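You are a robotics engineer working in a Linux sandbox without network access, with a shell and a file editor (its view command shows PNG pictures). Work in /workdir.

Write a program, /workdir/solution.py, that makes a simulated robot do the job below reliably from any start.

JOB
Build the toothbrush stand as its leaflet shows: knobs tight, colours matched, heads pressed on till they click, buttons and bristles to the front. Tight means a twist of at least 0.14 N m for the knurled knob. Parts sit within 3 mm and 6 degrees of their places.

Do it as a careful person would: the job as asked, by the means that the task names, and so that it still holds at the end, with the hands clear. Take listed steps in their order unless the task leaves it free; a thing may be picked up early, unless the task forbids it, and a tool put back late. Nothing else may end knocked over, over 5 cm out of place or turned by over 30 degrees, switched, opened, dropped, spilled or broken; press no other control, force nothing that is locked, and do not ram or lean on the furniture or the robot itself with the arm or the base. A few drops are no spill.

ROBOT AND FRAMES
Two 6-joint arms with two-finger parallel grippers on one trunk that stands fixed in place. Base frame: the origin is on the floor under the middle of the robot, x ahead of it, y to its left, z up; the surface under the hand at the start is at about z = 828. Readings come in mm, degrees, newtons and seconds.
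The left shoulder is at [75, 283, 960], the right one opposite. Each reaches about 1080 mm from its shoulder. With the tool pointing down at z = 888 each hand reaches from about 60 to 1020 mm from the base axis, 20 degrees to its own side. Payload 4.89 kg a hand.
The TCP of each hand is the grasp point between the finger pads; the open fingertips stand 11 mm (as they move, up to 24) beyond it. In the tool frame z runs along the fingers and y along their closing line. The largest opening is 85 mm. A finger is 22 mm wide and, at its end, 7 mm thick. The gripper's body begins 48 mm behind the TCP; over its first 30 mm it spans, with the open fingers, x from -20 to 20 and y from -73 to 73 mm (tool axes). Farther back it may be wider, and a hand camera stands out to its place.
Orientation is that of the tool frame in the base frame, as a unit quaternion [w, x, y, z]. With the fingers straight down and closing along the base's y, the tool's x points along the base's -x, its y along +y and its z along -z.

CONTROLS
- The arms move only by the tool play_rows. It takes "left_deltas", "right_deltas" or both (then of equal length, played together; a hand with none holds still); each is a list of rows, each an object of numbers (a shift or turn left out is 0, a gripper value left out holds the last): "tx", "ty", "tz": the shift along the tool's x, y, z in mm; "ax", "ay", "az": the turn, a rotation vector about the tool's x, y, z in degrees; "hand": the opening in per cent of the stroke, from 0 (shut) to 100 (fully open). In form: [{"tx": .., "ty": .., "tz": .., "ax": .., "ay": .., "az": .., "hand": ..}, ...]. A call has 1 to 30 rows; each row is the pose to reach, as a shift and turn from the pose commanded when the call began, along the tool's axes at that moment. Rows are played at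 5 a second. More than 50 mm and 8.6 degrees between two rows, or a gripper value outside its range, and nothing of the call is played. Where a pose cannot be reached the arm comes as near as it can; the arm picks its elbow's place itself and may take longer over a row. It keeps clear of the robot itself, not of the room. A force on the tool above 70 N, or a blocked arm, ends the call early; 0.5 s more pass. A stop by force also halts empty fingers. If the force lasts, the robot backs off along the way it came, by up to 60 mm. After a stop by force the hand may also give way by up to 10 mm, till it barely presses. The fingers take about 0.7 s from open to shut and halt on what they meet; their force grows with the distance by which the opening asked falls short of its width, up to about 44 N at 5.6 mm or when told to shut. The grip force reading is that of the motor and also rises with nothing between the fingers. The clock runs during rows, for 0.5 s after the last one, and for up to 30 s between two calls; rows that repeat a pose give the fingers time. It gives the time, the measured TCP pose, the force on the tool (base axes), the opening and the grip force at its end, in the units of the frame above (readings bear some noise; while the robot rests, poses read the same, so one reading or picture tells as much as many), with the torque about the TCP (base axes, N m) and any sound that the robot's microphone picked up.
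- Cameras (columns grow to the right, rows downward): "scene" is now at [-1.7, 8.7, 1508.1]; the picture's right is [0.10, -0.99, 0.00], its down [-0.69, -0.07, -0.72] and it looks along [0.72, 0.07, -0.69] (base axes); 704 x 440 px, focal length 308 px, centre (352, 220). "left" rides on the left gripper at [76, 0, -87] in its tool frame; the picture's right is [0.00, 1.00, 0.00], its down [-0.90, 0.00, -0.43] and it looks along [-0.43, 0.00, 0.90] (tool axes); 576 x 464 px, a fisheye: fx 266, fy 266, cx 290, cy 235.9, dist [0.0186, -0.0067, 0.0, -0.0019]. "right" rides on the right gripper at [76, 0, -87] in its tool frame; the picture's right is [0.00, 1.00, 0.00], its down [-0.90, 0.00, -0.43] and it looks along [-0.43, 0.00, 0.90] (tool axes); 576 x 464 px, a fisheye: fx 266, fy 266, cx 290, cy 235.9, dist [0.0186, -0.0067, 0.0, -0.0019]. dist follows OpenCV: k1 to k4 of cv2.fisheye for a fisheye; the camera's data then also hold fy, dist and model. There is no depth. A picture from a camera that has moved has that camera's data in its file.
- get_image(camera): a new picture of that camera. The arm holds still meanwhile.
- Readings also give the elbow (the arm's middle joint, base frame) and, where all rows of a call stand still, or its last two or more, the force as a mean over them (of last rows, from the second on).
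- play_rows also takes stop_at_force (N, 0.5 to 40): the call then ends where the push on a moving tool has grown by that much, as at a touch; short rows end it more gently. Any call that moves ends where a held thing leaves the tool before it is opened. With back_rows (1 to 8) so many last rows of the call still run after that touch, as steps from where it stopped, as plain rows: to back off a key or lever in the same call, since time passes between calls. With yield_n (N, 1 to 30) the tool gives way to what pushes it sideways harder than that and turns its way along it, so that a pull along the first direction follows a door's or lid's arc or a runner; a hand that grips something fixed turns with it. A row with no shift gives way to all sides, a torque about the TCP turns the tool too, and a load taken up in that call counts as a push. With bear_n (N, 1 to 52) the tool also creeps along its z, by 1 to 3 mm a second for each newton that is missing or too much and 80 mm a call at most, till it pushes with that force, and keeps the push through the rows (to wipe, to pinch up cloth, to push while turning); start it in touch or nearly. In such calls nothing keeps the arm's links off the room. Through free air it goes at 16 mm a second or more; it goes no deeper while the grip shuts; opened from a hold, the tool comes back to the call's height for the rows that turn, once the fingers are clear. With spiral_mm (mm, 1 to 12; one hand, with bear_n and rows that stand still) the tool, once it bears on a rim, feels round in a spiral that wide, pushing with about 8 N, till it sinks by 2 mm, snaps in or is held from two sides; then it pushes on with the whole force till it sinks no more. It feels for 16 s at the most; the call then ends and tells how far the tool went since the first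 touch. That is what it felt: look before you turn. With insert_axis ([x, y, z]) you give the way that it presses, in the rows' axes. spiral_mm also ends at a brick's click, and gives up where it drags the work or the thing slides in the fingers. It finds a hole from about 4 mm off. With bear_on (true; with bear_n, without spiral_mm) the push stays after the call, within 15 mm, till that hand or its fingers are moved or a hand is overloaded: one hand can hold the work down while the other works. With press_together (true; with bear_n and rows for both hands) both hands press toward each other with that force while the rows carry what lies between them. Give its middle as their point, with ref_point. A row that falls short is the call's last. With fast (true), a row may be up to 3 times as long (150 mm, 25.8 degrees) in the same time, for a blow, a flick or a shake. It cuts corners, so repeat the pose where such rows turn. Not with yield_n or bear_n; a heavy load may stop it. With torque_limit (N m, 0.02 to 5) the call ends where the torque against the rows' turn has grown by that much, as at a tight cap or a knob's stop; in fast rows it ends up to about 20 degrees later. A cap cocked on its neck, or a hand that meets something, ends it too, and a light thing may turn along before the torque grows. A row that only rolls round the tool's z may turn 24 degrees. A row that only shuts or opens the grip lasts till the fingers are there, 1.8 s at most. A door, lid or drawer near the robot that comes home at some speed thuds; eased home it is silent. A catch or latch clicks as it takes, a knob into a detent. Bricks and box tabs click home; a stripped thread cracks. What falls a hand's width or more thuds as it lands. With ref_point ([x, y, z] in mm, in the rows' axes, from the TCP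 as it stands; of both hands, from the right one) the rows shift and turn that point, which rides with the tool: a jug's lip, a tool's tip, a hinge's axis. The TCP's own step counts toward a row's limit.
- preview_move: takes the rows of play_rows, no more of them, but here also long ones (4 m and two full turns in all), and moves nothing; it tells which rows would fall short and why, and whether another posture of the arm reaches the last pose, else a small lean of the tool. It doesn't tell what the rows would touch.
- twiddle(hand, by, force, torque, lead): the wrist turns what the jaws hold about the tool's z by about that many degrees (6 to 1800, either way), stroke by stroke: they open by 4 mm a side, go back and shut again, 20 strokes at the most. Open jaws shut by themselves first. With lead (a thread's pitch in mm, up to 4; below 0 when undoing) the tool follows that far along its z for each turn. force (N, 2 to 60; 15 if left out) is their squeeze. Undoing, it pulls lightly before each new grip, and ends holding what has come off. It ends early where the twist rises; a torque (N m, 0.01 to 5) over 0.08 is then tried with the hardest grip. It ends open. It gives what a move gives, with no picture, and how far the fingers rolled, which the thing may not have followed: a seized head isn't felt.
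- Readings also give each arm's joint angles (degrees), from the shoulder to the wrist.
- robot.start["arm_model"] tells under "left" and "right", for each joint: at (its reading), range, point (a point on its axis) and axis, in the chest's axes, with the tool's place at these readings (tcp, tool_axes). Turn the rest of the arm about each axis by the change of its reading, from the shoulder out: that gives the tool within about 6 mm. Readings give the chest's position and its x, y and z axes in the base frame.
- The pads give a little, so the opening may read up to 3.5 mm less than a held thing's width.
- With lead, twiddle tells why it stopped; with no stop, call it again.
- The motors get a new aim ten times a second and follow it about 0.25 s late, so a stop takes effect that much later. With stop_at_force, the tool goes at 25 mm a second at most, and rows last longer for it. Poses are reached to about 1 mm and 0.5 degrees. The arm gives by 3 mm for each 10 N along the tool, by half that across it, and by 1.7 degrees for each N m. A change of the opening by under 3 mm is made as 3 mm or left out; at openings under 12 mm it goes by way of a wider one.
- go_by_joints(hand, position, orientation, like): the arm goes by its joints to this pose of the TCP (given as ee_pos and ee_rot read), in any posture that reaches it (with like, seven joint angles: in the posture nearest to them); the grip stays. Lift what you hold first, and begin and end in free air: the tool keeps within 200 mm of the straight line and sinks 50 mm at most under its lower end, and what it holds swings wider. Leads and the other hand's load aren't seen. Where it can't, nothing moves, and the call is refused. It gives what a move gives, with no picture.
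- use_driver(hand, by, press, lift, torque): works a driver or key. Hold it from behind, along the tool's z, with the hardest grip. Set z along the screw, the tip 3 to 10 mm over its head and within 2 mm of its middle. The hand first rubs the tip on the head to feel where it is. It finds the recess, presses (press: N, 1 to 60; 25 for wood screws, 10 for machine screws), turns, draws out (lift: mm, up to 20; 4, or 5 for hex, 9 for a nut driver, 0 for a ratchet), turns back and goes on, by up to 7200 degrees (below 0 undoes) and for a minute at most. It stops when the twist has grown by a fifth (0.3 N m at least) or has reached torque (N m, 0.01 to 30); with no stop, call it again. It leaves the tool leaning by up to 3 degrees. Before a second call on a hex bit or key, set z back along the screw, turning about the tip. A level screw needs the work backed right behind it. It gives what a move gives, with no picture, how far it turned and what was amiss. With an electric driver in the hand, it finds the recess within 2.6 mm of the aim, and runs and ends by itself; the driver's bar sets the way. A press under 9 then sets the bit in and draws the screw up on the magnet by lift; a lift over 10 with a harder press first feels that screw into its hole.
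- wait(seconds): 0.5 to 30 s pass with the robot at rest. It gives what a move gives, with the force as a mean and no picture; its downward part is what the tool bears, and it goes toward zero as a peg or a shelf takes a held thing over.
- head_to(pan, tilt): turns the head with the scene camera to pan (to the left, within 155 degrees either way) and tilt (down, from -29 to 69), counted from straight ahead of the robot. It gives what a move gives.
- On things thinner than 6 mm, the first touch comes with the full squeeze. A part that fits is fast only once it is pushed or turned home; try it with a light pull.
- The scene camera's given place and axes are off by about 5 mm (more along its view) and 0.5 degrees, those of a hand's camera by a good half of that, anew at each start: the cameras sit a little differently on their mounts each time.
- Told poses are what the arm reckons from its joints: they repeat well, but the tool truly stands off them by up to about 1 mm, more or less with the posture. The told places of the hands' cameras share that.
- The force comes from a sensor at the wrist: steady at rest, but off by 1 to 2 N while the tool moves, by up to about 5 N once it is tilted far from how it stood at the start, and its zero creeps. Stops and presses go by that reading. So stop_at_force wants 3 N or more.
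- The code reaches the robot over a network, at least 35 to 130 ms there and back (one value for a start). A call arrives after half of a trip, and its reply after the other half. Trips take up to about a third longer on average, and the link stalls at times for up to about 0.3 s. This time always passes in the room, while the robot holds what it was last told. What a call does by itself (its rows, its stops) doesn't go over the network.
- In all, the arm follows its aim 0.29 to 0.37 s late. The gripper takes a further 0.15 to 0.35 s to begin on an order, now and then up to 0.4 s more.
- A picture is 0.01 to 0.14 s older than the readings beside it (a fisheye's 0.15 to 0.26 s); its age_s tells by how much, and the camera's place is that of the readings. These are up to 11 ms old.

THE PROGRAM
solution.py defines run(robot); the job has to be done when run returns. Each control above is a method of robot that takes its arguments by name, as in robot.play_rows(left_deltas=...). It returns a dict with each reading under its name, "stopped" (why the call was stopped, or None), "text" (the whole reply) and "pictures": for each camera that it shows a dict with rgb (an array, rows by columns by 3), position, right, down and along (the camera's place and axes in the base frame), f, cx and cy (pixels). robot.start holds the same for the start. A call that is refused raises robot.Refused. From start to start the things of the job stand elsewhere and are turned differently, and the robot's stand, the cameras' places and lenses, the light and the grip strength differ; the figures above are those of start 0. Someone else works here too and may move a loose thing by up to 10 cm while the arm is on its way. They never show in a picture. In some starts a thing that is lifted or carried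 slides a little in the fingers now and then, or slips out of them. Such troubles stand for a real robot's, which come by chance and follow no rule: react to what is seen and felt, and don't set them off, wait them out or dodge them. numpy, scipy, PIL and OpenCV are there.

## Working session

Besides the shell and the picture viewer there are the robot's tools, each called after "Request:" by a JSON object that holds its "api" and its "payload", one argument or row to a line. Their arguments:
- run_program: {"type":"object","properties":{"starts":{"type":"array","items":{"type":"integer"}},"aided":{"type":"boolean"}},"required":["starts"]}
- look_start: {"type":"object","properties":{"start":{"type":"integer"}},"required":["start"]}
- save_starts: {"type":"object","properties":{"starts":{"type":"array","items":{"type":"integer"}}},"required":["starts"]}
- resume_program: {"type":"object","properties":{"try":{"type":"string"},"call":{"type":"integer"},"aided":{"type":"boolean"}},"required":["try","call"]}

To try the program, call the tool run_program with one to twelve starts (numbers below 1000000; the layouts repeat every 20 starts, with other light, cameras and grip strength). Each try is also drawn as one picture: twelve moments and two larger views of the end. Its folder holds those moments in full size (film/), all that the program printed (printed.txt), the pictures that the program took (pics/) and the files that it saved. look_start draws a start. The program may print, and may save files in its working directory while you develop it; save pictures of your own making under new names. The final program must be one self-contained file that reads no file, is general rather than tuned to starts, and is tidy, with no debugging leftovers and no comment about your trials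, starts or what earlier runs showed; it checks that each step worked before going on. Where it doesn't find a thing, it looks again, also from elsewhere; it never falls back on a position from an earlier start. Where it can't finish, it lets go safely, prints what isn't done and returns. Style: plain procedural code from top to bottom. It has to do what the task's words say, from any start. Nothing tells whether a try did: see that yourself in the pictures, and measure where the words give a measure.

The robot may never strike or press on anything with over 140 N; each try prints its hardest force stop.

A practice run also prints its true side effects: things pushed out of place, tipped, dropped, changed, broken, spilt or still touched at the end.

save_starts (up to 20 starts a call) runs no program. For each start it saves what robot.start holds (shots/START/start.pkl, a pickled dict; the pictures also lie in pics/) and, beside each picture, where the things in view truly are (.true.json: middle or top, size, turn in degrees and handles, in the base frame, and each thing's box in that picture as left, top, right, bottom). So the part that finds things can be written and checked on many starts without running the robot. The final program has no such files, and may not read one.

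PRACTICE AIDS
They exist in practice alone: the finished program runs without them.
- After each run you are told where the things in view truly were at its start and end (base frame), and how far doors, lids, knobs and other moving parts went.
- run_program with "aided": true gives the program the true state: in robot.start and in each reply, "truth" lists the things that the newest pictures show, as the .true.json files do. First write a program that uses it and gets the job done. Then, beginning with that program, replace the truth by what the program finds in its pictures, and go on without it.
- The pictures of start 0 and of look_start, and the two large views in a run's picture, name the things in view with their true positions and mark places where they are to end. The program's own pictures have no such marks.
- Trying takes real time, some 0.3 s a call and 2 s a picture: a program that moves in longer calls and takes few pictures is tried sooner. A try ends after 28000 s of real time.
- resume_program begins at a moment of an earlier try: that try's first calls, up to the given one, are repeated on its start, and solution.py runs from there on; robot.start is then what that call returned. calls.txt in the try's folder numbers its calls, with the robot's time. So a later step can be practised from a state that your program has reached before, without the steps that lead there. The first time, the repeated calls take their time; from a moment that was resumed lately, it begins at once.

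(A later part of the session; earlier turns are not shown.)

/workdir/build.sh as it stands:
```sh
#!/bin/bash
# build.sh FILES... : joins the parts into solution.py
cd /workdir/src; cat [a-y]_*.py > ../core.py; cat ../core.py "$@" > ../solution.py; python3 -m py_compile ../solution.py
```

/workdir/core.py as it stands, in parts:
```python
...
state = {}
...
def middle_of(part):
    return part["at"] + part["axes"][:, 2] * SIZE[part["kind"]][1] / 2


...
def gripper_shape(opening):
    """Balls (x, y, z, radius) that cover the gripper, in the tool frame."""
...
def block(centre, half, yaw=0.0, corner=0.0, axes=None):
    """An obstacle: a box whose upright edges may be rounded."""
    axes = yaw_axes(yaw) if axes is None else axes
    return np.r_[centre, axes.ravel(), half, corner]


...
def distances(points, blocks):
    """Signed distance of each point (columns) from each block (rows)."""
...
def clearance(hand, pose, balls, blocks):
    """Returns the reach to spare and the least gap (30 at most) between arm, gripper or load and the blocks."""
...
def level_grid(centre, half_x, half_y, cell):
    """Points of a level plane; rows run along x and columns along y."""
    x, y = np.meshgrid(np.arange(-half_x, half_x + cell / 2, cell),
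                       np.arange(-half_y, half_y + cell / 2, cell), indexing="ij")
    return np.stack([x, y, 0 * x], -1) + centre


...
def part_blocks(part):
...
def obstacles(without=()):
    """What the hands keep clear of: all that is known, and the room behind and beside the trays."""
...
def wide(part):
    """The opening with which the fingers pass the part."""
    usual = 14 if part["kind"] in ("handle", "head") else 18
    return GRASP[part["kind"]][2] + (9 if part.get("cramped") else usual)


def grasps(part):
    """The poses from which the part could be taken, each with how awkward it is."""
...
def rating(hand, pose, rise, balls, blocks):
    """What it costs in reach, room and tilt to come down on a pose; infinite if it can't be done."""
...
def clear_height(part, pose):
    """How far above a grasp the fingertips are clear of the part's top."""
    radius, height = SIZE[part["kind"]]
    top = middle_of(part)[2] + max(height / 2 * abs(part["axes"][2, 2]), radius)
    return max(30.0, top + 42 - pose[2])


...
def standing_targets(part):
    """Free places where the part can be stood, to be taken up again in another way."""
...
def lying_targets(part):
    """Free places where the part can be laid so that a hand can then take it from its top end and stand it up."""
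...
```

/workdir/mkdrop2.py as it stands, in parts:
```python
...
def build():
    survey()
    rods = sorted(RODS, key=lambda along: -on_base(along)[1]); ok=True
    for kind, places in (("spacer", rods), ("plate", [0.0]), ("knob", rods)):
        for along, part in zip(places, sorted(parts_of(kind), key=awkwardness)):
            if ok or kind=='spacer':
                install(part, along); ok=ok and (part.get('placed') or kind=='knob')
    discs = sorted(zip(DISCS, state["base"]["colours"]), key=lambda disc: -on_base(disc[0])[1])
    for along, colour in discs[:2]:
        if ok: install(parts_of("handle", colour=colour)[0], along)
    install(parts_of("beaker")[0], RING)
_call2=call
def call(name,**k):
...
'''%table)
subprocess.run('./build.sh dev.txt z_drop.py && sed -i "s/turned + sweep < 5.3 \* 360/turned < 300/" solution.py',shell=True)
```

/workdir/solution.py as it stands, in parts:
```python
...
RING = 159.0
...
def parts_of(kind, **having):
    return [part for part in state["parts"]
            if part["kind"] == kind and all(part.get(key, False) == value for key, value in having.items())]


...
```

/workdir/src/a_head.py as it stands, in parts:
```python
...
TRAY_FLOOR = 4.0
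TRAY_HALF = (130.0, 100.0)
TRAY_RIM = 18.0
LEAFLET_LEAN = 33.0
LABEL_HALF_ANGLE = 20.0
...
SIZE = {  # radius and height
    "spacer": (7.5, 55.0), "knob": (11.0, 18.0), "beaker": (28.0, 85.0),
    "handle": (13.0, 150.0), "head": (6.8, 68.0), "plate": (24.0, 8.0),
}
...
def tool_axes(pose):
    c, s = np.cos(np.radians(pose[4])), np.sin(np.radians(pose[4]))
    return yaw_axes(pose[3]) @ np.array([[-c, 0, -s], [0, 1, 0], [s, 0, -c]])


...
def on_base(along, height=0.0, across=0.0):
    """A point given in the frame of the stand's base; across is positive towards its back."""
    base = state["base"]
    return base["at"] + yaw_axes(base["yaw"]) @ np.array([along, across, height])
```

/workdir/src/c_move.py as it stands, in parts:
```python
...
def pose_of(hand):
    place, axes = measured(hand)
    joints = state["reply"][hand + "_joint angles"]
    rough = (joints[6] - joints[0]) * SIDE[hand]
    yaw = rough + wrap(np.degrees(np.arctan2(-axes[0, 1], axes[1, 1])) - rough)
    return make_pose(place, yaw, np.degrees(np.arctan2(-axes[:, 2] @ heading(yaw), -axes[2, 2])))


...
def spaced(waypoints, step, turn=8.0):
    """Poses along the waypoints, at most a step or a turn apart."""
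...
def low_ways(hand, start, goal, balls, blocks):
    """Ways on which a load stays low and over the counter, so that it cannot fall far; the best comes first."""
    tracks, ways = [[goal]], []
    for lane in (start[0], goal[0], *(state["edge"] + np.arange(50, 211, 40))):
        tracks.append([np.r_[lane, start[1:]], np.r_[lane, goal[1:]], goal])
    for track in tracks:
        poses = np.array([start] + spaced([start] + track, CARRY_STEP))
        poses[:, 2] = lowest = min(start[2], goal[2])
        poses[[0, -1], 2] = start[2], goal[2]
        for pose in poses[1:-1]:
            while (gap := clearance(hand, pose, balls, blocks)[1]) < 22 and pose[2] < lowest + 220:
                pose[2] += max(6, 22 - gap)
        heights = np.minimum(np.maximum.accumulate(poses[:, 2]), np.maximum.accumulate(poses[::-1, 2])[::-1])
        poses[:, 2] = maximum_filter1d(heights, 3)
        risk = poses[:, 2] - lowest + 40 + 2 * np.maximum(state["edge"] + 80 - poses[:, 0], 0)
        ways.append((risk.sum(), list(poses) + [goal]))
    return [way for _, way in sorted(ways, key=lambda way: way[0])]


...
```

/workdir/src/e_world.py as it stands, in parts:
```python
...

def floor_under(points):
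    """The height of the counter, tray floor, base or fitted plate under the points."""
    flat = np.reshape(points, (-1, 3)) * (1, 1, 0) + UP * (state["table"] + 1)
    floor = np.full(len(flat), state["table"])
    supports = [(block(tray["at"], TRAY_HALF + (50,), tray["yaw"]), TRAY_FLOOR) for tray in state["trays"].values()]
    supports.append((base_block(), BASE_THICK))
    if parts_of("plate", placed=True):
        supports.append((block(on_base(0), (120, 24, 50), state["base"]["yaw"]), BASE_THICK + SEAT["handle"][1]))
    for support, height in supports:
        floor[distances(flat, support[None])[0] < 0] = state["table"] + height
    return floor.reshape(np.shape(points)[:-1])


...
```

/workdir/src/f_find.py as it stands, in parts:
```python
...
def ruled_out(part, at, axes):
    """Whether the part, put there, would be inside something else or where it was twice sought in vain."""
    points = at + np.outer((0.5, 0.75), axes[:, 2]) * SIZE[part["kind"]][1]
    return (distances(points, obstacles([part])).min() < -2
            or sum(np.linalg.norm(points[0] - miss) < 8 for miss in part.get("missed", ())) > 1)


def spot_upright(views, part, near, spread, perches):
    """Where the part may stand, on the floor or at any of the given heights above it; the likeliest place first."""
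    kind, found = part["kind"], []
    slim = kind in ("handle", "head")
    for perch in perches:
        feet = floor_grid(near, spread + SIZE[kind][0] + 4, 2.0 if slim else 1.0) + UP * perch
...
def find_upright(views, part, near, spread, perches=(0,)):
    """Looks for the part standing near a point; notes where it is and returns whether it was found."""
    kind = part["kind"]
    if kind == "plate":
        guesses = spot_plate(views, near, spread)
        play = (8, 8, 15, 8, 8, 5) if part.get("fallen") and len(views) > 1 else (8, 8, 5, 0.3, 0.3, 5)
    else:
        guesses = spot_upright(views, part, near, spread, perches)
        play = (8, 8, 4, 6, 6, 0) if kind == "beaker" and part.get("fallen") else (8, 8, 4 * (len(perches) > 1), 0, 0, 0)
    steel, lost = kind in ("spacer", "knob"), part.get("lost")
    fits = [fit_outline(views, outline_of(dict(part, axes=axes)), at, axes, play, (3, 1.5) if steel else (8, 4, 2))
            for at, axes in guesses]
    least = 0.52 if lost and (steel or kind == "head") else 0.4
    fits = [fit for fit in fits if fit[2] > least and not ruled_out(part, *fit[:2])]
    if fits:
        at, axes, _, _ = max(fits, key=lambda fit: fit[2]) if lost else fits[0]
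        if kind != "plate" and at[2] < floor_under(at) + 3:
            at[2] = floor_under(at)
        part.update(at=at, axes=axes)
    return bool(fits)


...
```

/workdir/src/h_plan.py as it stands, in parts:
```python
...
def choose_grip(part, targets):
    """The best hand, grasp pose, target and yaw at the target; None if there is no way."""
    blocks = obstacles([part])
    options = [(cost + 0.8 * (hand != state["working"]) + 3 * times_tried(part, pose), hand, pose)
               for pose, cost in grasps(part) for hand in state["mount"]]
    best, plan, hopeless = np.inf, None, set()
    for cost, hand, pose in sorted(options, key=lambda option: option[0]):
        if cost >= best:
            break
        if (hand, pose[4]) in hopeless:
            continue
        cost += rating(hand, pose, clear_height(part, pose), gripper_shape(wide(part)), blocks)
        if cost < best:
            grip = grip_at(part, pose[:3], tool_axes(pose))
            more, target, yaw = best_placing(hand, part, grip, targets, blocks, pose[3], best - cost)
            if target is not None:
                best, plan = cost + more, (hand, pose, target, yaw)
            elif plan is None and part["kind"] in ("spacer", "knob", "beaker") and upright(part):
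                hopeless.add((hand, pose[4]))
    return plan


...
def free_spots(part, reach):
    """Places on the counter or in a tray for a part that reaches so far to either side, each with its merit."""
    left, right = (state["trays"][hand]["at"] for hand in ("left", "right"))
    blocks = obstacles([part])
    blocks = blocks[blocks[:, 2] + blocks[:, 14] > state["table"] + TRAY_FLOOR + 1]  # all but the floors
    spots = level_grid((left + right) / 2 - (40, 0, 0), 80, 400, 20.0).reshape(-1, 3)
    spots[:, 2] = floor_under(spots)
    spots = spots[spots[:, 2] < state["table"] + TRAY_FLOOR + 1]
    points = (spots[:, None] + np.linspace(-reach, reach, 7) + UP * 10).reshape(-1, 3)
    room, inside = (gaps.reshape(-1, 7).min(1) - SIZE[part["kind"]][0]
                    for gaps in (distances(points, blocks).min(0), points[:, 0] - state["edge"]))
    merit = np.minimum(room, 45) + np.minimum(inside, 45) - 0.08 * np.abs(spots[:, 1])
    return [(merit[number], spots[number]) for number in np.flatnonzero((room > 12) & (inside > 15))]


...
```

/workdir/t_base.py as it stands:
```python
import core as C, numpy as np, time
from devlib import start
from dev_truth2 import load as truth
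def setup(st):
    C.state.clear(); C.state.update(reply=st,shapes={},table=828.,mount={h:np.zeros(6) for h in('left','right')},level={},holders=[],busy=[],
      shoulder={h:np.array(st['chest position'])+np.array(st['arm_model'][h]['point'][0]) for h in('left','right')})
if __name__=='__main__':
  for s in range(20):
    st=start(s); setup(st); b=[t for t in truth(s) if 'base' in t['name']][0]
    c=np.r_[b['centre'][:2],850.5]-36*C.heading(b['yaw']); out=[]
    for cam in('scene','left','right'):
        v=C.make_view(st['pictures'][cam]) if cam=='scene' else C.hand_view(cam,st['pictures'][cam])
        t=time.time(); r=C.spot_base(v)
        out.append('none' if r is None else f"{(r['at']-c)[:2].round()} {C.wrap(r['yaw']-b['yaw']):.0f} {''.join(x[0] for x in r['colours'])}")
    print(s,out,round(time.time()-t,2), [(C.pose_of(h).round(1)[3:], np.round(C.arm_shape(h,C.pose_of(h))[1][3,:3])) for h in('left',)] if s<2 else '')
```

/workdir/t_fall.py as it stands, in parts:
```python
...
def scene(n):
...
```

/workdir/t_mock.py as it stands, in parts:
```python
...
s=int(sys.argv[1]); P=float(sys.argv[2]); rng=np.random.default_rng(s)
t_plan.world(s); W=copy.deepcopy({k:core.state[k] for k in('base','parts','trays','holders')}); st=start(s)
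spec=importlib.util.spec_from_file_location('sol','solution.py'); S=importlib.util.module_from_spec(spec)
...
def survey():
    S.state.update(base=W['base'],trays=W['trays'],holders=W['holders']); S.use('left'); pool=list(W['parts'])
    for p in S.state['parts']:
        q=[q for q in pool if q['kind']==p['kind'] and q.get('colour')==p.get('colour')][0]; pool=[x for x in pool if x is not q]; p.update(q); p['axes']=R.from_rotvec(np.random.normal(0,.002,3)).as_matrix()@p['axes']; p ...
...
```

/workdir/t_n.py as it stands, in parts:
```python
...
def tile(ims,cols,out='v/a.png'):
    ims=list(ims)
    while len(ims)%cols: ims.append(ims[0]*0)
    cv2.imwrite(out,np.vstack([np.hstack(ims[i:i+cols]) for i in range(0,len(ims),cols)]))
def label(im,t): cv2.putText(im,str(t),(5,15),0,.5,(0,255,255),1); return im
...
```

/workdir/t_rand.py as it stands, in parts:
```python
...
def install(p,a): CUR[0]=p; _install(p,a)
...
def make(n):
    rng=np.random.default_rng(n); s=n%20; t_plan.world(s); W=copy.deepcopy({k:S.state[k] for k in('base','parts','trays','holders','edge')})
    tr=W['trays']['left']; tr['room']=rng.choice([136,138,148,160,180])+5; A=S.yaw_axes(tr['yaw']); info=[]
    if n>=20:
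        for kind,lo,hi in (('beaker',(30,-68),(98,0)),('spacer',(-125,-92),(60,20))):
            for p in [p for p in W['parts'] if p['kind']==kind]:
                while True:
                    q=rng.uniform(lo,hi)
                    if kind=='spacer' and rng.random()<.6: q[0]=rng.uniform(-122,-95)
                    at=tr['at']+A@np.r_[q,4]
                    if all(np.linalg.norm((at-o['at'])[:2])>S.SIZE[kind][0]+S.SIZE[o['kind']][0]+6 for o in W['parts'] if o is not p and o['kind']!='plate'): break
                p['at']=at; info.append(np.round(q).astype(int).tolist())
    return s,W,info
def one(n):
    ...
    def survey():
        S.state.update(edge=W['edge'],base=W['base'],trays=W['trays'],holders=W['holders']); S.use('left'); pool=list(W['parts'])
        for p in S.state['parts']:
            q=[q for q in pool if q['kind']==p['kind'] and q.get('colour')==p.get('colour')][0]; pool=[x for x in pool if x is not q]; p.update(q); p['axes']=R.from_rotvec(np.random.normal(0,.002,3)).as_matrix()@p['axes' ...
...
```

```bash
cd /workdir && cat > t_y.py <<'EOF'
import core as C, numpy as np, t_fall, cv2, sys
from t_n import tile,label
ims=[]
for n in map(int,sys.argv[1:]):
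    p=t_fall.scene(n); p['cramped']=True; B=C.obstacles([p]); balls=C.gripper_shape(C.wide(p)); G=[]
    for pose,c in C.grasps(p):
        if abs(pose[4])<30:
            for h in C.SIDE:
                sp,g=C.clearance(h,pose,balls,B)
                if sp>2: G.append((round(g,1),h,c,pose))
    G.sort(key=lambda g:-g[0]); ok=sum(C.rating(h,pose,C.clear_height(p,pose),balls,B)<np.inf for g,h,c,pose in G[:30])
    print(n,p['kind'],'best gap',G[0][0] if G else None,'ok',ok,'stand',len(C.standing_targets(p)),'lie',len(C.lying_targets(p)))
    m=C.middle_of(p); g=C.level_grid(m,150,150,1.)[::-1,::-1]; im=np.full(g.shape,255,np.uint8)
    for z,col in ((838,200),(860,150),(900,90),(980,30)):
        q=g.reshape(-1,3).copy(); q[:,2]=z; im[(C.distances(q,B).min(0)<0).reshape(g.shape[:2])]=col
    im[(C.distances(g.reshape(-1,3),np.array(C.part_blocks(p))).min(0)<0).reshape(g.shape[:2])]=(0,0,255)
    im[g[...,0]<C.state['edge']]=(255,200,200); ims.append(label(cv2.copyMakeBorder(im,1,1,1,1,0),n))
tile(ims,5)
EOF
python3 t_y.py 19 20 22 31 32 33 36 37 39 45 56 70 87 96
```

```text
19 head best gap -4.3 ok 0 stand 8 lie 24
20 handle best gap -9.6 ok 0 stand 8 lie 24
22 handle best gap 1.7 ok 0 stand 8 lie 24
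31 handle best gap -9.6 ok 0 stand 8 lie 24
32 handle best gap -11.4 ok 0 stand 8 lie 24
33 handle best gap -5.0 ok 0 stand 8 lie 24
36 handle best gap -2.7 ok 0 stand 8 lie 24
37 handle best gap -18.0 ok 0 stand 8 lie 24
39 handle best gap 0.0 ok 0 stand 8 lie 24
45 spacer best gap -4.7 ok 0 stand 8 lie 24
56 spacer best gap -7.2 ok 0 stand 8 lie 24
70 beaker best gap -10.8 ok 0 stand 6 lie 24
87 knob best gap 0.2 ok 0 stand 8 lie 24
96 knob best gap -4.7 ok 0 stand 8 lie 24
```

View /workdir/v/a.png

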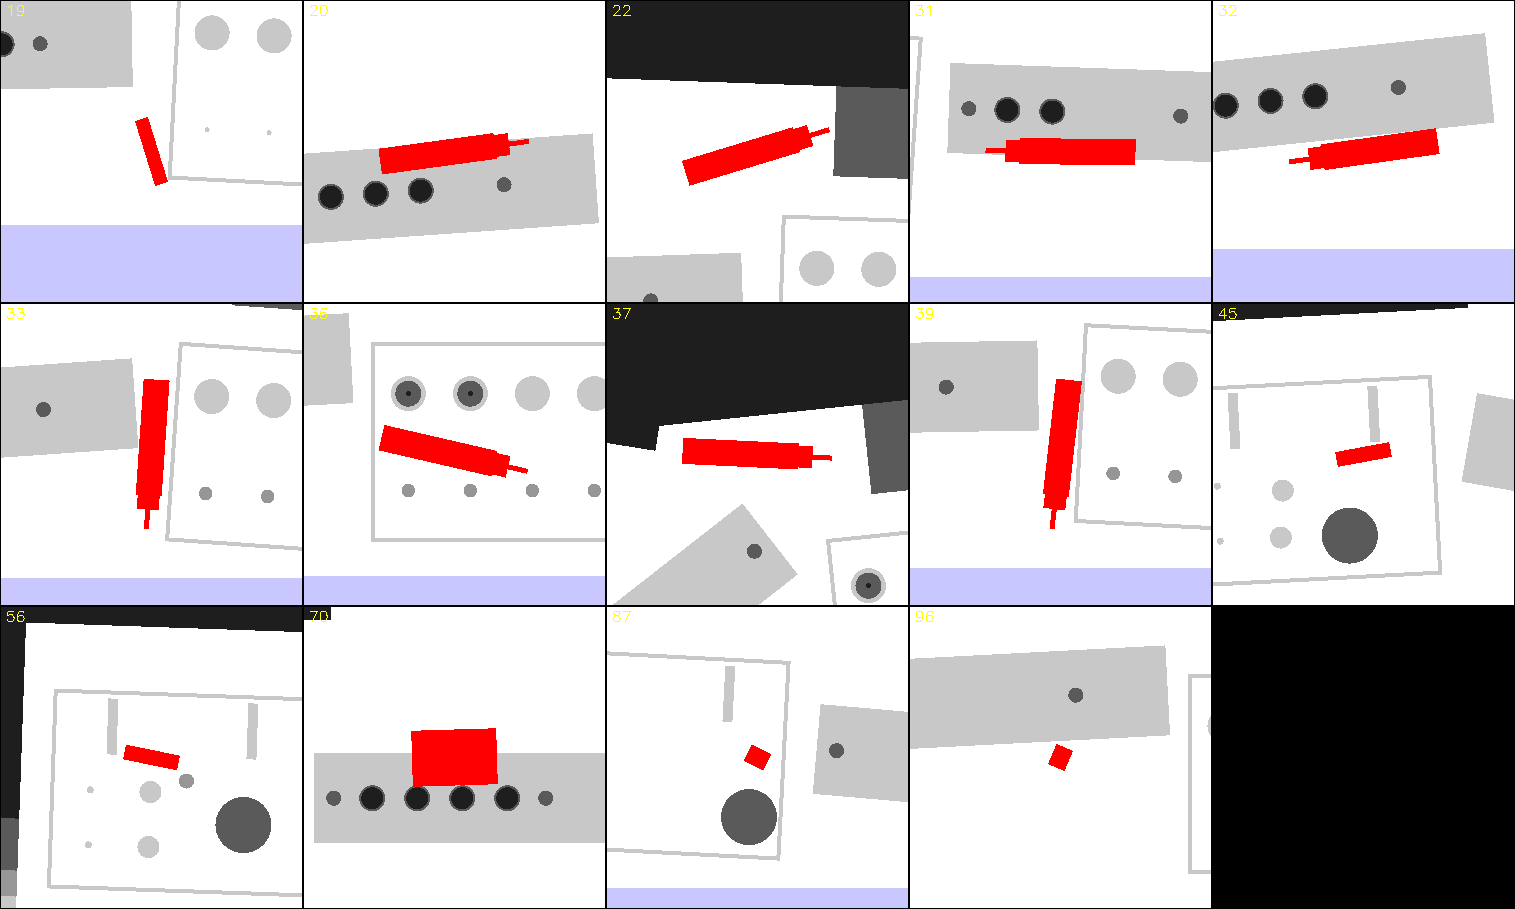

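```bash
cd /workdir && python3 - <<'EOF'
def sub(f,a,b):
    s=open(f).read(); assert s.count(a)==1,(f,a,s.count(a)); open(f,'w').write(s.replace(a,b))
sub('src/f_find.py','''    """Whether the part, put there, would be inside something else or where it was twice sought in vain."""
    points = at + np.outer((0.5, 0.75), axes[:, 2]) * SIZE[part["kind"]][1]
''','''    """Whether the part, put there, would be inside something else or where it was twice sought in vain.

    The light tray and the things at the back of the counter are too easily taken for steel parts.
    """
    points = at + np.outer((0.5, 0.75), axes[:, 2]) * SIZE[part["kind"]][1]
    if part["kind"] in ("spacer", "knob"):
        dark, light = (state["trays"][hand] for hand in ("left", "right"))
        on_light = distances(points, block(light["at"], TRAY_HALF + (100,), light["yaw"])[None]).min() < 12
        if on_light or points[0, 0] > (dark["at"][0] + light["at"][0]) / 2 + 125:
            return True
''')
sub('src/f_find.py','''    least = 0.52 if lost and (steel or kind == "head") else 0.4
''','''    least = {"spacer": 0.6, "knob": 0.52, "head": 0.52}.get(kind, 0.4) if lost else 0.4
''')
sub('src/c_move.py','''            while (gap := clearance(hand, pose, balls, blocks)[1]) < 22 and pose[2] < lowest + 220:
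                pose[2] += max(6, 22 - gap)
''','''            while pose[2] < lowest + 220:
                lacking = 22 - clearance(hand, pose, balls, blocks)[1]
                if lacking <= 0:
                    break
                pose[2] += max(6, lacking)
''')
sub('t_mock.py',"for k in('base','parts','trays','holders')}","for k in('base','parts','trays','holders','edge')}")
sub('t_mock.py',"S.state.update(base=W['base'],","S.state.update(edge=W['edge'],base=W['base'],")
EOF
./build.sh z_none.py; cat > t_way.py <<'EOF'
import t_rand as T, core as C, numpy as np, cv2, sys, time
from t_n import tile,label
W=[]; _g=C.glide; _t=C.travel; IN=[0]
def glide(hand,way,*a,**k):
    held=[p for p in C.state['parts'] if p.get('held')==hand]
    if held and IN[0]:
        P=[C.pose_of(hand)]+C.spaced([C.pose_of(hand)]+list(way),C.CARRY_STEP); p=held[0]
        W.append((p['kind'],np.array([q[:3]+C.tool_axes(q)@p['grip'][0] for q in P]),C.obstacles(),time.process_time()-IN[0],len(way)))
    _g(hand,way,*a,**k)
def travel(*a,**k):
    IN[0]=time.process_time(); _t(*a,**k); IN[0]=0
C.glide=glide; C.travel=travel; ims=[]
for n in map(int,sys.argv[1:]):
    W.clear(); print(T.one(n)); print(' '.join(f"{w[0][:2]}:{len(w[1])}r/{w[3]:.1f}s{'!'*(w[4]<5)}" for w in W))
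    m=C.on_base(36); g=C.level_grid(m+(-20,0,0),190,480,2.)[::-1,::-1]; im=np.full(g.shape,255,np.uint8)
    for z,col in ((838,200),(860,150),(900,90),(980,30)):
        q=g.reshape(-1,3).copy(); q[:,2]=z; im[(C.distances(q,W[0][2]).min(0)<0).reshape(g.shape[:2])]=col
    im[g[...,0]<C.state['edge']]=(255,200,200); im=cv2.resize(im,None,fx=1.5,fy=1.5); side=np.full((200,im.shape[1],3),255,np.uint8)
    for k,P,*_ in W:
        col=dict(spacer=(255,0,0),plate=(0,160,200),knob=(0,160,0),handle=(0,0,255),head=(200,0,200),beaker=(160,160,0))[k]
        cv2.polylines(im,[((g[0,0,:2]-P[:,:2])[:,::-1]*.75).astype(np.int32)],False,col,1)
        cv2.polylines(side,[np.c_[(g[0,0,1]-P[:,1])*.75,199-(P[:,2]-828)*.75].astype(np.int32)],False,col,1)
    ims.append(label(np.vstack([side,im]),n))
tile(ims,2)
EOF
time python3 t_way.py 0 5 9 17
```

```text
0 room 185 [] minx -91 [] []
sp:21r/0.6s sp:31r/0.7s pl:25r/1.2s kn:22r/0.6s kn:39r/1.0s ha:37r/1.4s ha:25r/0.8s ha:37r/1.2s ha:23r/0.7s he:45r/1.5s he:40r/1.7s he:27r/1.2s he:27r/1.0s be:41r/2.0s
5 room 165 [] minx -59 [] [(15, 45), (0, 60), (0, 60)]
sp:24r/0.6s sp:36r/1.2s pl:25r/1.3s kn:23r/0.7s kn:41r/1.1s ha:32r/1.5s ha:32r/1.7s ha:26r/1.4s ha:36r/1.3s he:34r/2.0s he:36r/2.1s he:30r/1.4s he:30r/1.4s be:13r/0.4s
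9 room 153 [] minx -105 [] []
sp:19r/0.9s sp:31r/1.2s pl:31r/1.1s kn:22r/0.7s kn:31r/1.2s ha:36r/1.6s ha:28r/0.8s ha:35r/1.3s ha:23r/0.8s he:41r/1.6s he:45r/1.6s he:25r/1.1s he:28r/1.0s be:44r/2.1s
17 room 165 [] minx -87 [] [(15, 58), (0, 58), (0, 58), (0, 58)]
sp:21r/0.5s sp:35r/1.2s pl:30r/1.6s kn:34r/0.8s kn:35r/1.1s ha:29r/1.2s ha:33r/1.5s ha:24r/1.0s ha:25r/1.0s he:37r/1.5s he:28r/1.3s he:31r/1.2s he:27r/1.2s be:16r/0.5s
real	1m41.597s
user	1m36.594s
sys	0m4.079s
```

View /workdir/v/a.png

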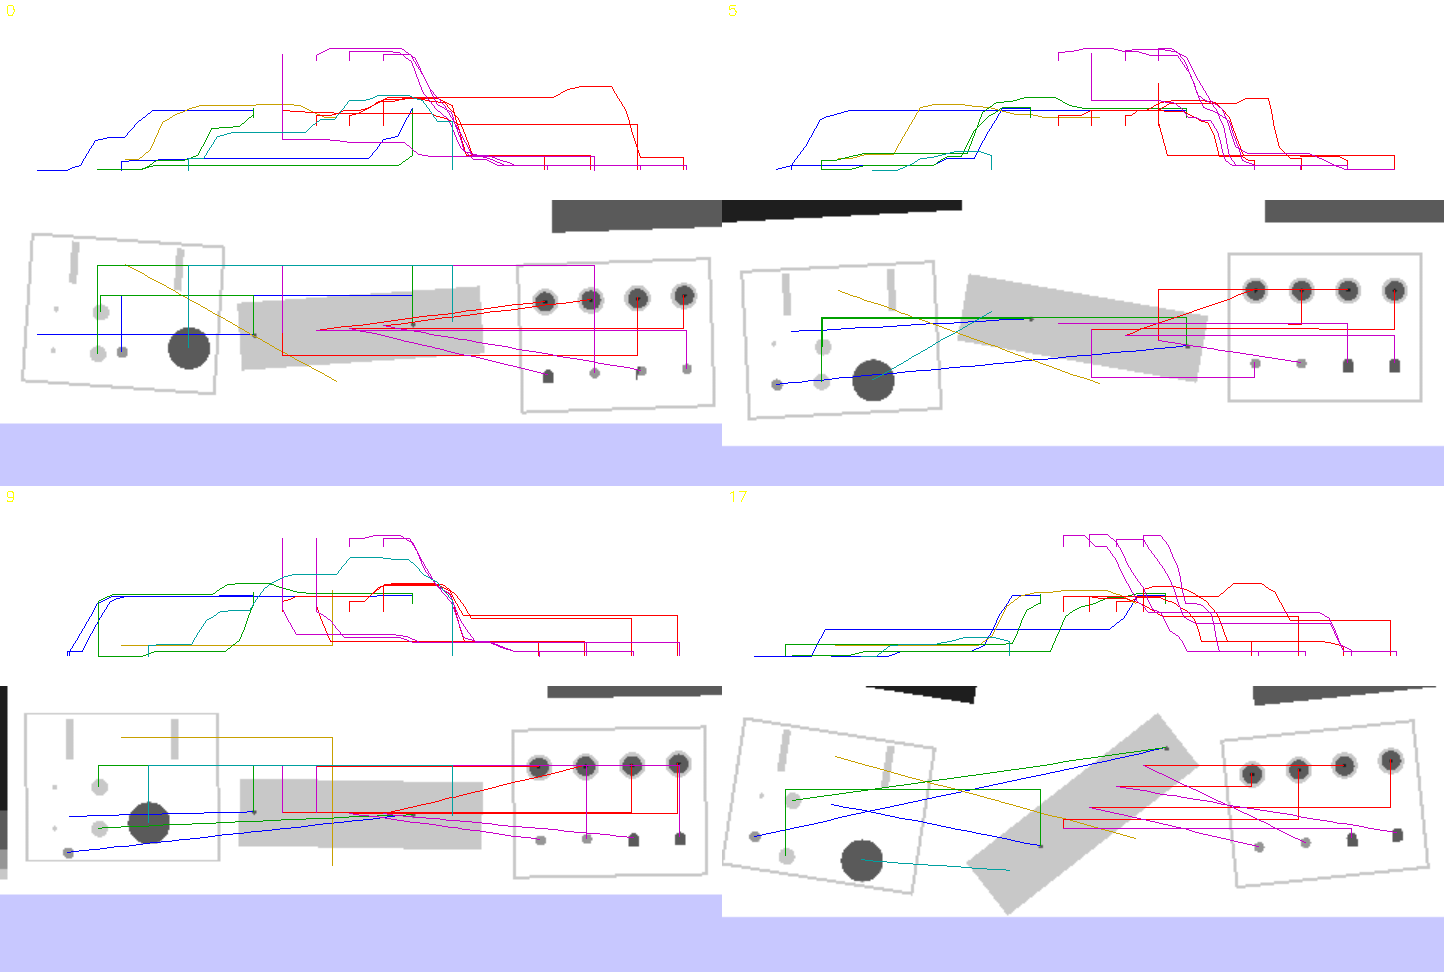

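```bash
cd /workdir && python3 - <<'EOF'
def sub(f,a,b):
    s=open(f).read(); assert s.count(a)==1,(f,a,s.count(a)); open(f,'w').write(s.replace(a,b))
sub('src/c_move.py','''    tracks, ways = [[goal]], []
''','''    blocks = np.r_[blocks, [block((state["edge"] + 365, 0, state["table"]), (100, 900, 60))]]  # small things at the back
    loose = np.reshape([part["at"] for part in state["parts"]
                        if "at" in part and not part.get("held") and not part.get("placed")], (-1, 3))
    tracks, ways = [[goal]], []
''')
sub('src/c_move.py','''        risk = poses[:, 2] - lowest + 40 + 2 * np.maximum(state["edge"] + 80 - poses[:, 0], 0)
''','''        over_parts = (np.linalg.norm(poses[:, None, :2] - loose[:, :2], axis=2) < 36).any(1)
        risk = poses[:, 2] - lowest + 40 + 2 * np.maximum(state["edge"] + 80 - poses[:, 0], 0) + 100 * over_parts
''')
sub('mkdrop2.py','''zip(places, sorted(parts_of(kind), key=awkwardness)):
            if ok''','''zip(places[:1] if kind=='knob' else places, sorted(parts_of(kind), key=awkwardness)):
            if ok''')
sub('mkdrop2.py','''    install(parts_of("beaker")[0], RING)
''','''    for along, colour in discs[:2]:
        if parts_of("handle", colour=colour, placed=True): install(parts_of("head", colour=colour)[0], along)
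    install(parts_of("beaker")[0], RING)
''')
sub('mkdrop2.py','''/turned < 300/" solution.py''','''/turned < 300/; s/\\] + 700/] + 330/" solution.py''')
EOF
./build.sh z_none.py; time python3 t_rand.py 0 40 | cut -c1-170
```

```text
0 room 185 [] minx -91 [] []
1 room 153 [] minx -100 [] []
2 room 185 [] minx -104 [] []
3 room 185 [] minx -90 [] []
4 room 165 [] minx -87 [] []
5 room 165 [] minx -59 [] [(15, 45), (0, 60), (0, 60)]
6 room 153 [] minx -88 [] [(0, 58)]
7 room 185 [] minx -84 [] []
8 room 165 [] minx -104 [] []
9 room 153 [] minx -105 [] []
10 room 165 [] minx -88 [] []
11 room 141 [] minx -81 [] []
12 room 165 [] minx -81 [] []
13 room 185 [] minx -98 ['rest spacer'] []
14 room 141 [] minx -106 [] []
15 room 185 [] minx -83 [] []
16 room 153 [] minx -63 [] []
17 room 165 [] minx -87 [] [(15, 58), (0, 58), (0, 58), (0, 58)]
18 room 185 [] minx -81 ['rest head'] [(-15, 58), (-15, 58), (-15, 58)]
19 room 153 [] minx -73 [] []
20 room 185 [[61, -60], [-105, -14], [-121, -58]] minx -91 [] []
21 room 143 [[71, -20], [-109, -21], [-47, -79]] minx -100 [] []
22 room 165 [[44, -62], [-4, -41], [-107, 2]] minx -64 [] []
23 room 141 [[74, -59], [-88, -68], [-120, -45]] minx -74 ['cramped spacer [-80.  20.]'] []
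24 room 143 [[58, -29], [-119, -2], [-117, -55]] minx -51 [] []
25 room 153 [[30, -53], [-95, -92], [-101, -31]] minx -97 [] [(15, 45), (0, 60), (0, 60)]
26 room 185 [[78, -13], [-107, -21], [-107, -69]] minx -76 [] [(0, 58)]
27 room 141 [[51, -60], [-97, -70], [-50, -72]] minx -84 [] []
28 room 165 [[90, -16], [-98, -86], [51, -32]] minx -134 [] []
29 room 185 [[64, -33], [-111, -78], [-11, 18]] minx -105 [] []
30 room 141 [[59, -62], [-106, -80], [-79, -20]] minx -88 [] []
31 room 153 [[35, -22], [-121, -16], [-106, 18]] minx -99 [] []
32 room 185 [[69, -42], [-65, -15], [-106, -56]] minx -81 [] []
33 room 185 [[69, -6], [-102, -26], [-115, -69]] minx -82 [] []
34 room 141 [[74, -35], [21, 7], [-99, -7]] minx -106 [] []
35 room 141 [[61, -4], [25, -74], [-121, -92]] minx -83 [] []
36 room 143 [[57, -7], [-108, -16], [-113, -64]] minx -63 [] []
37 room 141 [[75, -63], [-96, -56], [-113, -89]] minx -87 [] [(15, 58), (0, 58), (0, 58), (0, 58)]
38 room 143 [[47, -19], [-99, 12], [-118, -43]] minx -81 ['rest head'] [(-15, 58), (-15, 58), (-15, 58)]
39 room 185 [[67, -59], [-68, -27], [-97, -66]] minx -73 [] []
real	7m1.807s
user	13m40.146s
sys	0m2.326s
```

```bash
cd /workdir && python3 - <<'EOF'
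def sub(f,a,b):
    s=open(f).read(); assert s.count(a)==1,(f,a,s.count(a)); open(f,'w').write(s.replace(a,b))
sub('src/e_world.py','''def floor_under(points):''','''def tray_block(hand):
    tray = state["trays"][hand]
    return block(tray["at"], TRAY_HALF + (100,), tray["yaw"])


def floor_under(points):''')
sub('src/e_world.py','''[(block(tray["at"], TRAY_HALF + (50,), tray["yaw"]), TRAY_FLOOR) for tray in state["trays"].values()]''','''[(tray_block(hand), TRAY_FLOOR) for hand in state["trays"]]''')
sub('src/f_find.py','''    if part["kind"] in ("spacer", "knob"):
        dark, light = (state["trays"][hand] for hand in ("left", "right"))
        on_light = distances(points, block(light["at"], TRAY_HALF + (100,), light["yaw"])[None]).min() < 12
        if on_light or points[0, 0] > (dark["at"][0] + light["at"][0]) / 2 + 125:
            return True
''','''    if part["kind"] in ("spacer", "knob") and (distances(points, tray_block("right")[None]).min() < 12
                                               or points[0, 0] > state["edge"] + BARE_DEPTH):
        return True
''')
sub('src/a_head.py','''LEAFLET_LEAN''','''BARE_DEPTH = 265.0  # from the counter's edge; other things stand behind that
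LEAFLET_LEAN''')
sub('src/c_move.py','''[block((state["edge"] + 365, 0, state["table"]), (100, 900, 60))]]  # small things at the back''','''[block((state["edge"] + BARE_DEPTH + 100, 0, state["table"]), (100, 900, 60))]]''')
sub('src/h_plan.py','''    """Places on the counter or in a tray for''','''    """Places on the counter or in the dark tray for''')
sub('src/h_plan.py','''    blocks = obstacles([part])
    blocks = blocks[blocks[:, 2]''','''    blocks = np.r_[obstacles([part]), [tray_block("right")]]
    blocks = blocks[blocks[:, 2]''')
EOF
./build.sh dev.txt && python3 lint.py | grep -v "unused local" | head; (timeout 500 python3 t_mock.py 3 0.12 2>&1 | tail -2 | cut -c1-300; grep -c BUG /tmp/mock/out.txt; grep -A8 BUG /tmp/mock/out.txt | head -30); rm -f out.txt
```

```text
shadows angle in heading
shadows angle in wrap
shadows roll in arm_shape
shadows radius in gripper_shape
shadows radius in post
shadows shift in make_row
shadows first in play_poses
shadows radius in project
shadows angle in project
shadows radius in cover
Mishap: the beaker is not seen to be home
Not done: blue head, green head
0
```

```bash
cd /workdir && awk '/INSTALL blue head/,/INSTALL green head/' /tmp/mock/out.txt | grep "PRINT\|INSTALL\|plan" | cut -c1-130 | head -24; python3 mkdrop2.py '118:spacer1@0.3,spacer2@0.5,knob1@0.25,handle1@0.3,handle2@0.15,head1@0.2,head2@0.45,beaker1@0.5' '119:spacer1@0.5,plate1@0.4,knob1@0.5,handle1@0.5,handle2@0.35,head1@0.35,head2@0.15,beaker1@0.25' '120:spacer1@0.2,spacer2@0.7,knob1@0.7,handle1@0.2,handle2@0.55,head1@0.5,head2@0.3,beaker1@0.4' '121:spacer2@0.25,plate1@0.2,knob1@0.35,handle1@0.4,handle2@0.25,head1@0.7,head2@0.25,beaker1@0.7'; grep -n "330\|turned < " solution.py | cut -c1-140
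```

```text
 179.0 INSTALL blue head -67.5 cpu 13
 179.0  plan ('left', [576.0, -207.0, 888.0, -4.0, 0.0], -10, [681.0, 186.0, 994.0], 0)
 185.0 PRINT Mishap: the left hand was stopped: held thing left
 196.0  plan None
 196.0  plan None
 196.0  plan None
 196.0  plan None
 196.0 PRINT Mishap: there is no way to take the blue head
 207.0  plan None
 207.0  plan None
 207.0  plan None
 207.0  plan None
 207.0 PRINT Mishap: there is no way to take the blue head
 218.0  plan None
 218.0  plan None
 218.0  plan None
 218.0  plan None
 218.0 PRINT Mishap: there is no way to take the blue head
 229.0  plan None
 229.0  plan None
 229.0  plan None
 229.0  plan None
 229.0 PRINT Mishap: there is no way to take the blue head
 240.0  plan None
688:    grid = level_grid((720, 20, state["table"] + BASE_THICK), 330, 480, 3.0)
817:                             ((0, 0), TRAY_HALF + (TRAY_FLOOR,)), ((0, 330), (320, 100, 215)), BEHIND_TRAY[hand]):
1156:            base = spot_base(look_around(hand, (720, sideways, state["table"]), ((0, 0, 330),))[0])
1852:    while turned < 300 and not stopped:
1953:    part["along"], mishap, deadline = along, False, state["reply"]["time"] + 330/workdir/mkdrop2.py:48: SyntaxWarning: invalid escape sequence '\*'
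  subprocess.run('./build.sh dev.txt z_drop.py && sed -i "s/turned + sweep < 5.3 \* 360/turned < 300/; s/\] + 700/] + 330/" solution.py',shell=True)
```

Request:
{"api": "run_program", "payload": {
  "starts": [118,119,120,121],
  "aided": true
}}

```text
start 118: the program ran to its end; ended at 1101 s after 532 calls; force stops 0; side effects: none; picture: runs/027_start118/film.png
truly, at the start (base frame, mm): toothbrush stand base middle [729.0, -23.0, 876.0], turned 100.0 degrees; spacer tube middle [639.0, 404.0, 859.0], turned -44.0 degrees; spacer tube middle [681.0, 366.0, 859.0], turned 43.0 degrees; bamboo rack plate middle [730.0, 296.0, 850.0], turned -95.0 degrees; rinsing beaker middle [617.0, 245.0, 874.0], turned -50.0 degrees; blue brush handle middle [710.0, -376.0, 907.0], turned -93.0 degrees; pink brush handle middle [717.0, -252.0, 907.0], turned -93.0 degrees; green brush handle middle [706.0, -438.0, 907.0], turned -93.0 degrees; orange brush handle middle [713.0, -314.0, 907.0], turned -93.0 degrees; knurled knob middle [613.0, 336.0, 841.0], turned -95.0 degrees; knurled knob middle [668.0, 332.0, 841.0], turned -95.0 degrees; blue brush head middle [616.0, -308.0, 866.0], turned -93.0 degrees; pink brush head middle [609.0, -432.0, 866.0], turned -93.0 degrees; green brush head middle [620.0, -246.0, 866.0], turned -93.0 degrees; orange brush head middle [613.0, -370.0, 866.0], turned -93.0 degrees; stand parts tray middle [665.0, 302.0, 837.0], turned -95.0 degrees
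truly, at the end (base frame, mm): toothbrush stand base middle [729.0, -23.0, 876.0], turned 100.0 degrees; spacer tube middle [755.0, -163.0, 877.0], turned -37.0 degrees; spacer tube middle [717.0, 46.0, 877.0], turned 46.0 degrees; bamboo rack plate middle [736.0, -59.0, 909.0], turned -80.0 degrees; rinsing beaker middle [663.0, 239.0, 860.0], turned 180.0 degrees; blue brush handle middle [710.0, -376.0, 907.0], turned -93.0 degrees; pink brush handle middle [717.0, -252.0, 907.0], turned -93.0 degrees; green brush handle middle [731.0, -36.0, 925.0], turned 100.0 degrees; orange brush handle middle [724.0, 7.0, 925.0], turned 101.0 degrees; knurled knob middle [613.0, 336.0, 841.0], turned -95.0 degrees; knurled knob middle [716.0, 46.0, 927.0], turned -71.0 degrees; blue brush head middle [616.0, -308.0, 866.0], turned -93.0 degrees; pink brush head middle [609.0, -432.0, 866.0], turned -93.0 degrees; green brush head middle [733.0, -36.0, 1014.0], turned 98.0 degrees; orange brush head middle [724.0, 6.0, 1014.0], turned 8.0 degrees; toothbrush tray middle [662.0, -342.0, 841.0], turned -93.0 degrees
truly, parts that move: ultraviolet box lid turns from 0 (shut) to 100 (open) degrees: -0 at the start, -0 to -0 on the way, -0 at the end
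Mishap: dev drop
Mishap: dev drop
Mishap: the left hand was stopped: stopped in row 6 (left hand): the held thing left the tool; the commanded pose is now the measured one
Mishap: dev drop
Mishap: dev drop
Mishap: dev drop
Mishap: dev drop
Mishap: dev drop
Mishap: dev drop
Not done: knob, blue handle, pink handle, blue head, pink head, beaker

start 119: the program ran to its end; ended at 570 s after 287 calls; force stops 0; side effects: none; picture: runs/027_start119/film.png
truly, at the start (base frame, mm): toothbrush stand base middle [756.0, 86.0, 876.0], turned -89.0 degrees; spacer tube middle [653.0, 287.0, 859.0], turned -26.0 degrees; spacer tube middle [646.0, 400.0, 859.0], turned 180.0 degrees; bamboo rack plate middle [784.0, 415.0, 850.0], turned -86.0 degrees; rinsing beaker middle [714.0, 376.0, 874.0], turned 91.0 degrees; blue brush handle middle [761.0, -280.0, 907.0], turned -93.0 degrees; pink brush handle middle [768.0, -156.0, 907.0], turned -93.0 degrees; green brush handle middle [758.0, -342.0, 907.0], turned -93.0 degrees; orange brush handle middle [765.0, -218.0, 907.0], turned -93.0 degrees; knurled knob middle [662.0, 436.0, 841.0], turned -86.0 degrees; knurled knob middle [717.0, 440.0, 841.0], turned -86.0 degrees; blue brush head middle [668.0, -213.0, 866.0], turned -93.0 degrees; pink brush head middle [661.0, -337.0, 866.0], turned -93.0 degrees; green brush head middle [671.0, -151.0, 866.0], turned -93.0 degrees; orange brush head middle [664.0, -275.0, 866.0], turned -93.0 degrees; stand parts tray middle [719.0, 410.0, 837.0], turned -86.0 degrees
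truly, at the end (base frame, mm): toothbrush stand base middle [756.0, 86.0, 876.0], turned -89.0 degrees; spacer tube middle [682.0, 290.0, 846.0], turned -164.0 degrees; spacer tube middle [758.0, 16.0, 877.0], turned 180.0 degrees; bamboo rack plate middle [756.0, 122.0, 899.0], turned -88.0 degrees; rinsing beaker middle [759.0, -37.0, 892.0], turned -3.0 degrees; blue brush handle middle [761.0, -280.0, 907.0], turned -93.0 degrees; pink brush handle middle [768.0, -156.0, 907.0], turned -93.0 degrees; green brush handle middle [758.0, -342.0, 907.0], turned -93.0 degrees; orange brush handle middle [765.0, -218.0, 907.0], turned -93.0 degrees; knurled knob middle [662.0, 436.0, 841.0], turned -86.0 degrees; knurled knob middle [717.0, 440.0, 841.0], turned -86.0 degrees; blue brush head middle [668.0, -213.0, 866.0], turned -93.0 degrees; pink brush head middle [661.0, -337.0, 866.0], turned -93.0 degrees; green brush head middle [671.0, -151.0, 866.0], turned -93.0 degrees; orange brush head middle [664.0, -275.0, 866.0], turned -93.0 degrees
truly, parts that move: ultraviolet box lid turns from 0 (shut) to 100 (open) degrees: -0 at the start, -0 to -0 on the way, -0 at the end
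Mishap: dev drop
Mishap: dev drop
Mishap: the plate is not seen to be home
Mishap: dev drop
Not done: plate, knob, knob, blue handle, pink handle, green handle, orange handle, blue head, pink head, green head, orange head

start 120: the program ran to its end; ended at 573 s after 297 calls; force stops 0; side effects: none; picture: runs/027_start120/film.png
truly, at the start (base frame, mm): toothbrush stand base middle [659.0, 78.0, 876.0], turned -86.0 degrees; spacer tube middle [650.0, 509.0, 859.0], turned -160.0 degrees; spacer tube middle [627.0, 396.0, 859.0], turned 177.0 degrees; bamboo rack plate middle [742.0, 390.0, 850.0], turned -94.0 degrees; rinsing beaker middle [632.0, 307.0, 874.0], turned 148.0 degrees; blue brush handle middle [699.0, -291.0, 907.0], turned -88.0 degrees; pink brush handle middle [694.0, -167.0, 907.0], turned -88.0 degrees; green brush handle middle [702.0, -353.0, 907.0], turned -88.0 degrees; orange brush handle middle [696.0, -229.0, 907.0], turned -88.0 degrees; knurled knob middle [625.0, 428.0, 841.0], turned -94.0 degrees; knurled knob middle [680.0, 424.0, 841.0], turned -94.0 degrees; blue brush head middle [599.0, -233.0, 866.0], turned -88.0 degrees; pink brush head middle [605.0, -357.0, 866.0], turned -88.0 degrees; green brush head middle [597.0, -172.0, 866.0], turned -88.0 degrees; orange brush head middle [602.0, -295.0, 866.0], turned -88.0 degrees; toothbrush tray middle [648.0, -262.0, 841.0], turned -88.0 degrees
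truly, at the end (base frame, mm): toothbrush stand base middle [659.0, 78.0, 876.0], turned -86.0 degrees; spacer tube middle [649.0, 220.0, 878.0], turned -134.0 degrees; spacer tube middle [694.0, 73.0, 877.0], turned -173.0 degrees; bamboo rack plate middle [656.0, 114.0, 900.0], turned -87.0 degrees; rinsing beaker middle [666.0, -44.0, 892.0], turned 80.0 degrees; blue brush handle middle [699.0, -291.0, 907.0], turned -88.0 degrees; pink brush handle middle [694.0, -167.0, 907.0], turned -88.0 degrees; green brush handle middle [702.0, -353.0, 907.0], turned -88.0 degrees; orange brush handle middle [696.0, -229.0, 907.0], turned -88.0 degrees; knurled knob middle [625.0, 428.0, 841.0], turned -94.0 degrees; knurled knob middle [680.0, 424.0, 841.0], turned -94.0 degrees; blue brush head middle [599.0, -233.0, 866.0], turned -88.0 degrees; pink brush head middle [605.0, -357.0, 866.0], turned -88.0 degrees; green brush head middle [597.0, -172.0, 866.0], turned -88.0 degrees; orange brush head middle [602.0, -295.0, 866.0], turned -88.0 degrees; stand parts tray middle [678.0, 395.0, 837.0], turned -94.0 degrees
truly, parts that move: ultraviolet box lid turns from 0 (shut) to 100 (open) degrees: -0 at the start, -0 to -0 on the way, -0 at the end; ultraviolet box start button slides from 0 (shut) to 3 (open) mm: -0 at the start, -0 to -0 on the way, -0 at the end
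Mishap: dev drop
Mishap: dev drop
Mishap: the plate is not seen to be home
Mishap: dev drop
Not done: plate, knob, knob, blue handle, pink handle, green handle, orange handle, blue head, pink head, green head, orange head

start 121: the program ran to its end; ended at 498 s after 255 calls; force stops 0; side effects: none; picture: runs/027_start121/film.png
truly, at the start (base frame, mm): toothbrush stand base middle [698.0, 24.0, 876.0], turned -98.0 degrees; spacer tube middle [699.0, 336.0, 859.0], turned -21.0 degrees; spacer tube middle [712.0, 416.0, 859.0], turned -11.0 degrees; bamboo rack plate middle [789.0, 356.0, 850.0], turned -87.0 degrees; rinsing beaker middle [684.0, 265.0, 874.0], turned 55.0 degrees; blue brush handle middle [755.0, -346.0, 907.0], turned -91.0 degrees; pink brush handle middle [756.0, -222.0, 907.0], turned -91.0 degrees; green brush handle middle [754.0, -408.0, 907.0], turned -91.0 degrees; orange brush handle middle [756.0, -284.0, 907.0], turned -91.0 degrees; knurled knob middle [674.0, 394.0, 841.0], turned 22.0 degrees; knurled knob middle [722.0, 382.0, 841.0], turned -87.0 degrees; blue brush head middle [659.0, -282.0, 866.0], turned -91.0 degrees; pink brush head middle [657.0, -406.0, 866.0], turned -91.0 degrees; green brush head middle [659.0, -220.0, 866.0], turned -91.0 degrees; orange brush head middle [658.0, -344.0, 866.0], turned -91.0 degrees; toothbrush tray middle [705.0, -314.0, 841.0], turned -91.0 degrees
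truly, at the end (base frame, mm): toothbrush stand base middle [698.0, 24.0, 876.0], turned -98.0 degrees; spacer tube middle [862.0, 256.0, 835.0], turned -105.0 degrees; spacer tube middle [719.0, 164.0, 877.0], turned -9.0 degrees; bamboo rack plate middle [789.0, 356.0, 850.0], turned -87.0 degrees; rinsing beaker middle [639.0, -252.0, 28.0], turned -65.0 degrees; blue brush handle middle [755.0, -346.0, 907.0], turned -91.0 degrees; pink brush handle middle [756.0, -222.0, 907.0], turned -91.0 degrees; green brush handle middle [754.0, -408.0, 907.0], turned -91.0 degrees; orange brush handle middle [756.0, -284.0, 907.0], turned -91.0 degrees; knurled knob middle [674.0, 394.0, 841.0], turned 22.0 degrees; knurled knob middle [722.0, 382.0, 841.0], turned -87.0 degrees; blue brush head middle [659.0, -282.0, 866.0], turned -91.0 degrees; pink brush head middle [657.0, -406.0, 866.0], turned -91.0 degrees; green brush head middle [659.0, -220.0, 866.0], turned -91.0 degrees; orange brush head middle [658.0, -344.0, 866.0], turned -91.0 degrees
truly, parts that move: ultraviolet box lid turns from 0 (shut) to 100 (open) degrees: -0 at the start, -0 to -0 on the way, -0 at the end; ultraviolet box start button slides from 0 (shut) to 3 (open) mm: -0 at the start, -0 to -0 on the way, -0 at the end
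Mishap: the fingers missed the spacer
Mishap: dev drop
Mishap: dev drop
Not done: spacer, plate, knob, knob, blue handle, pink handle, green handle, orange handle, blue head, pink head, green head, orange head, beaker
```

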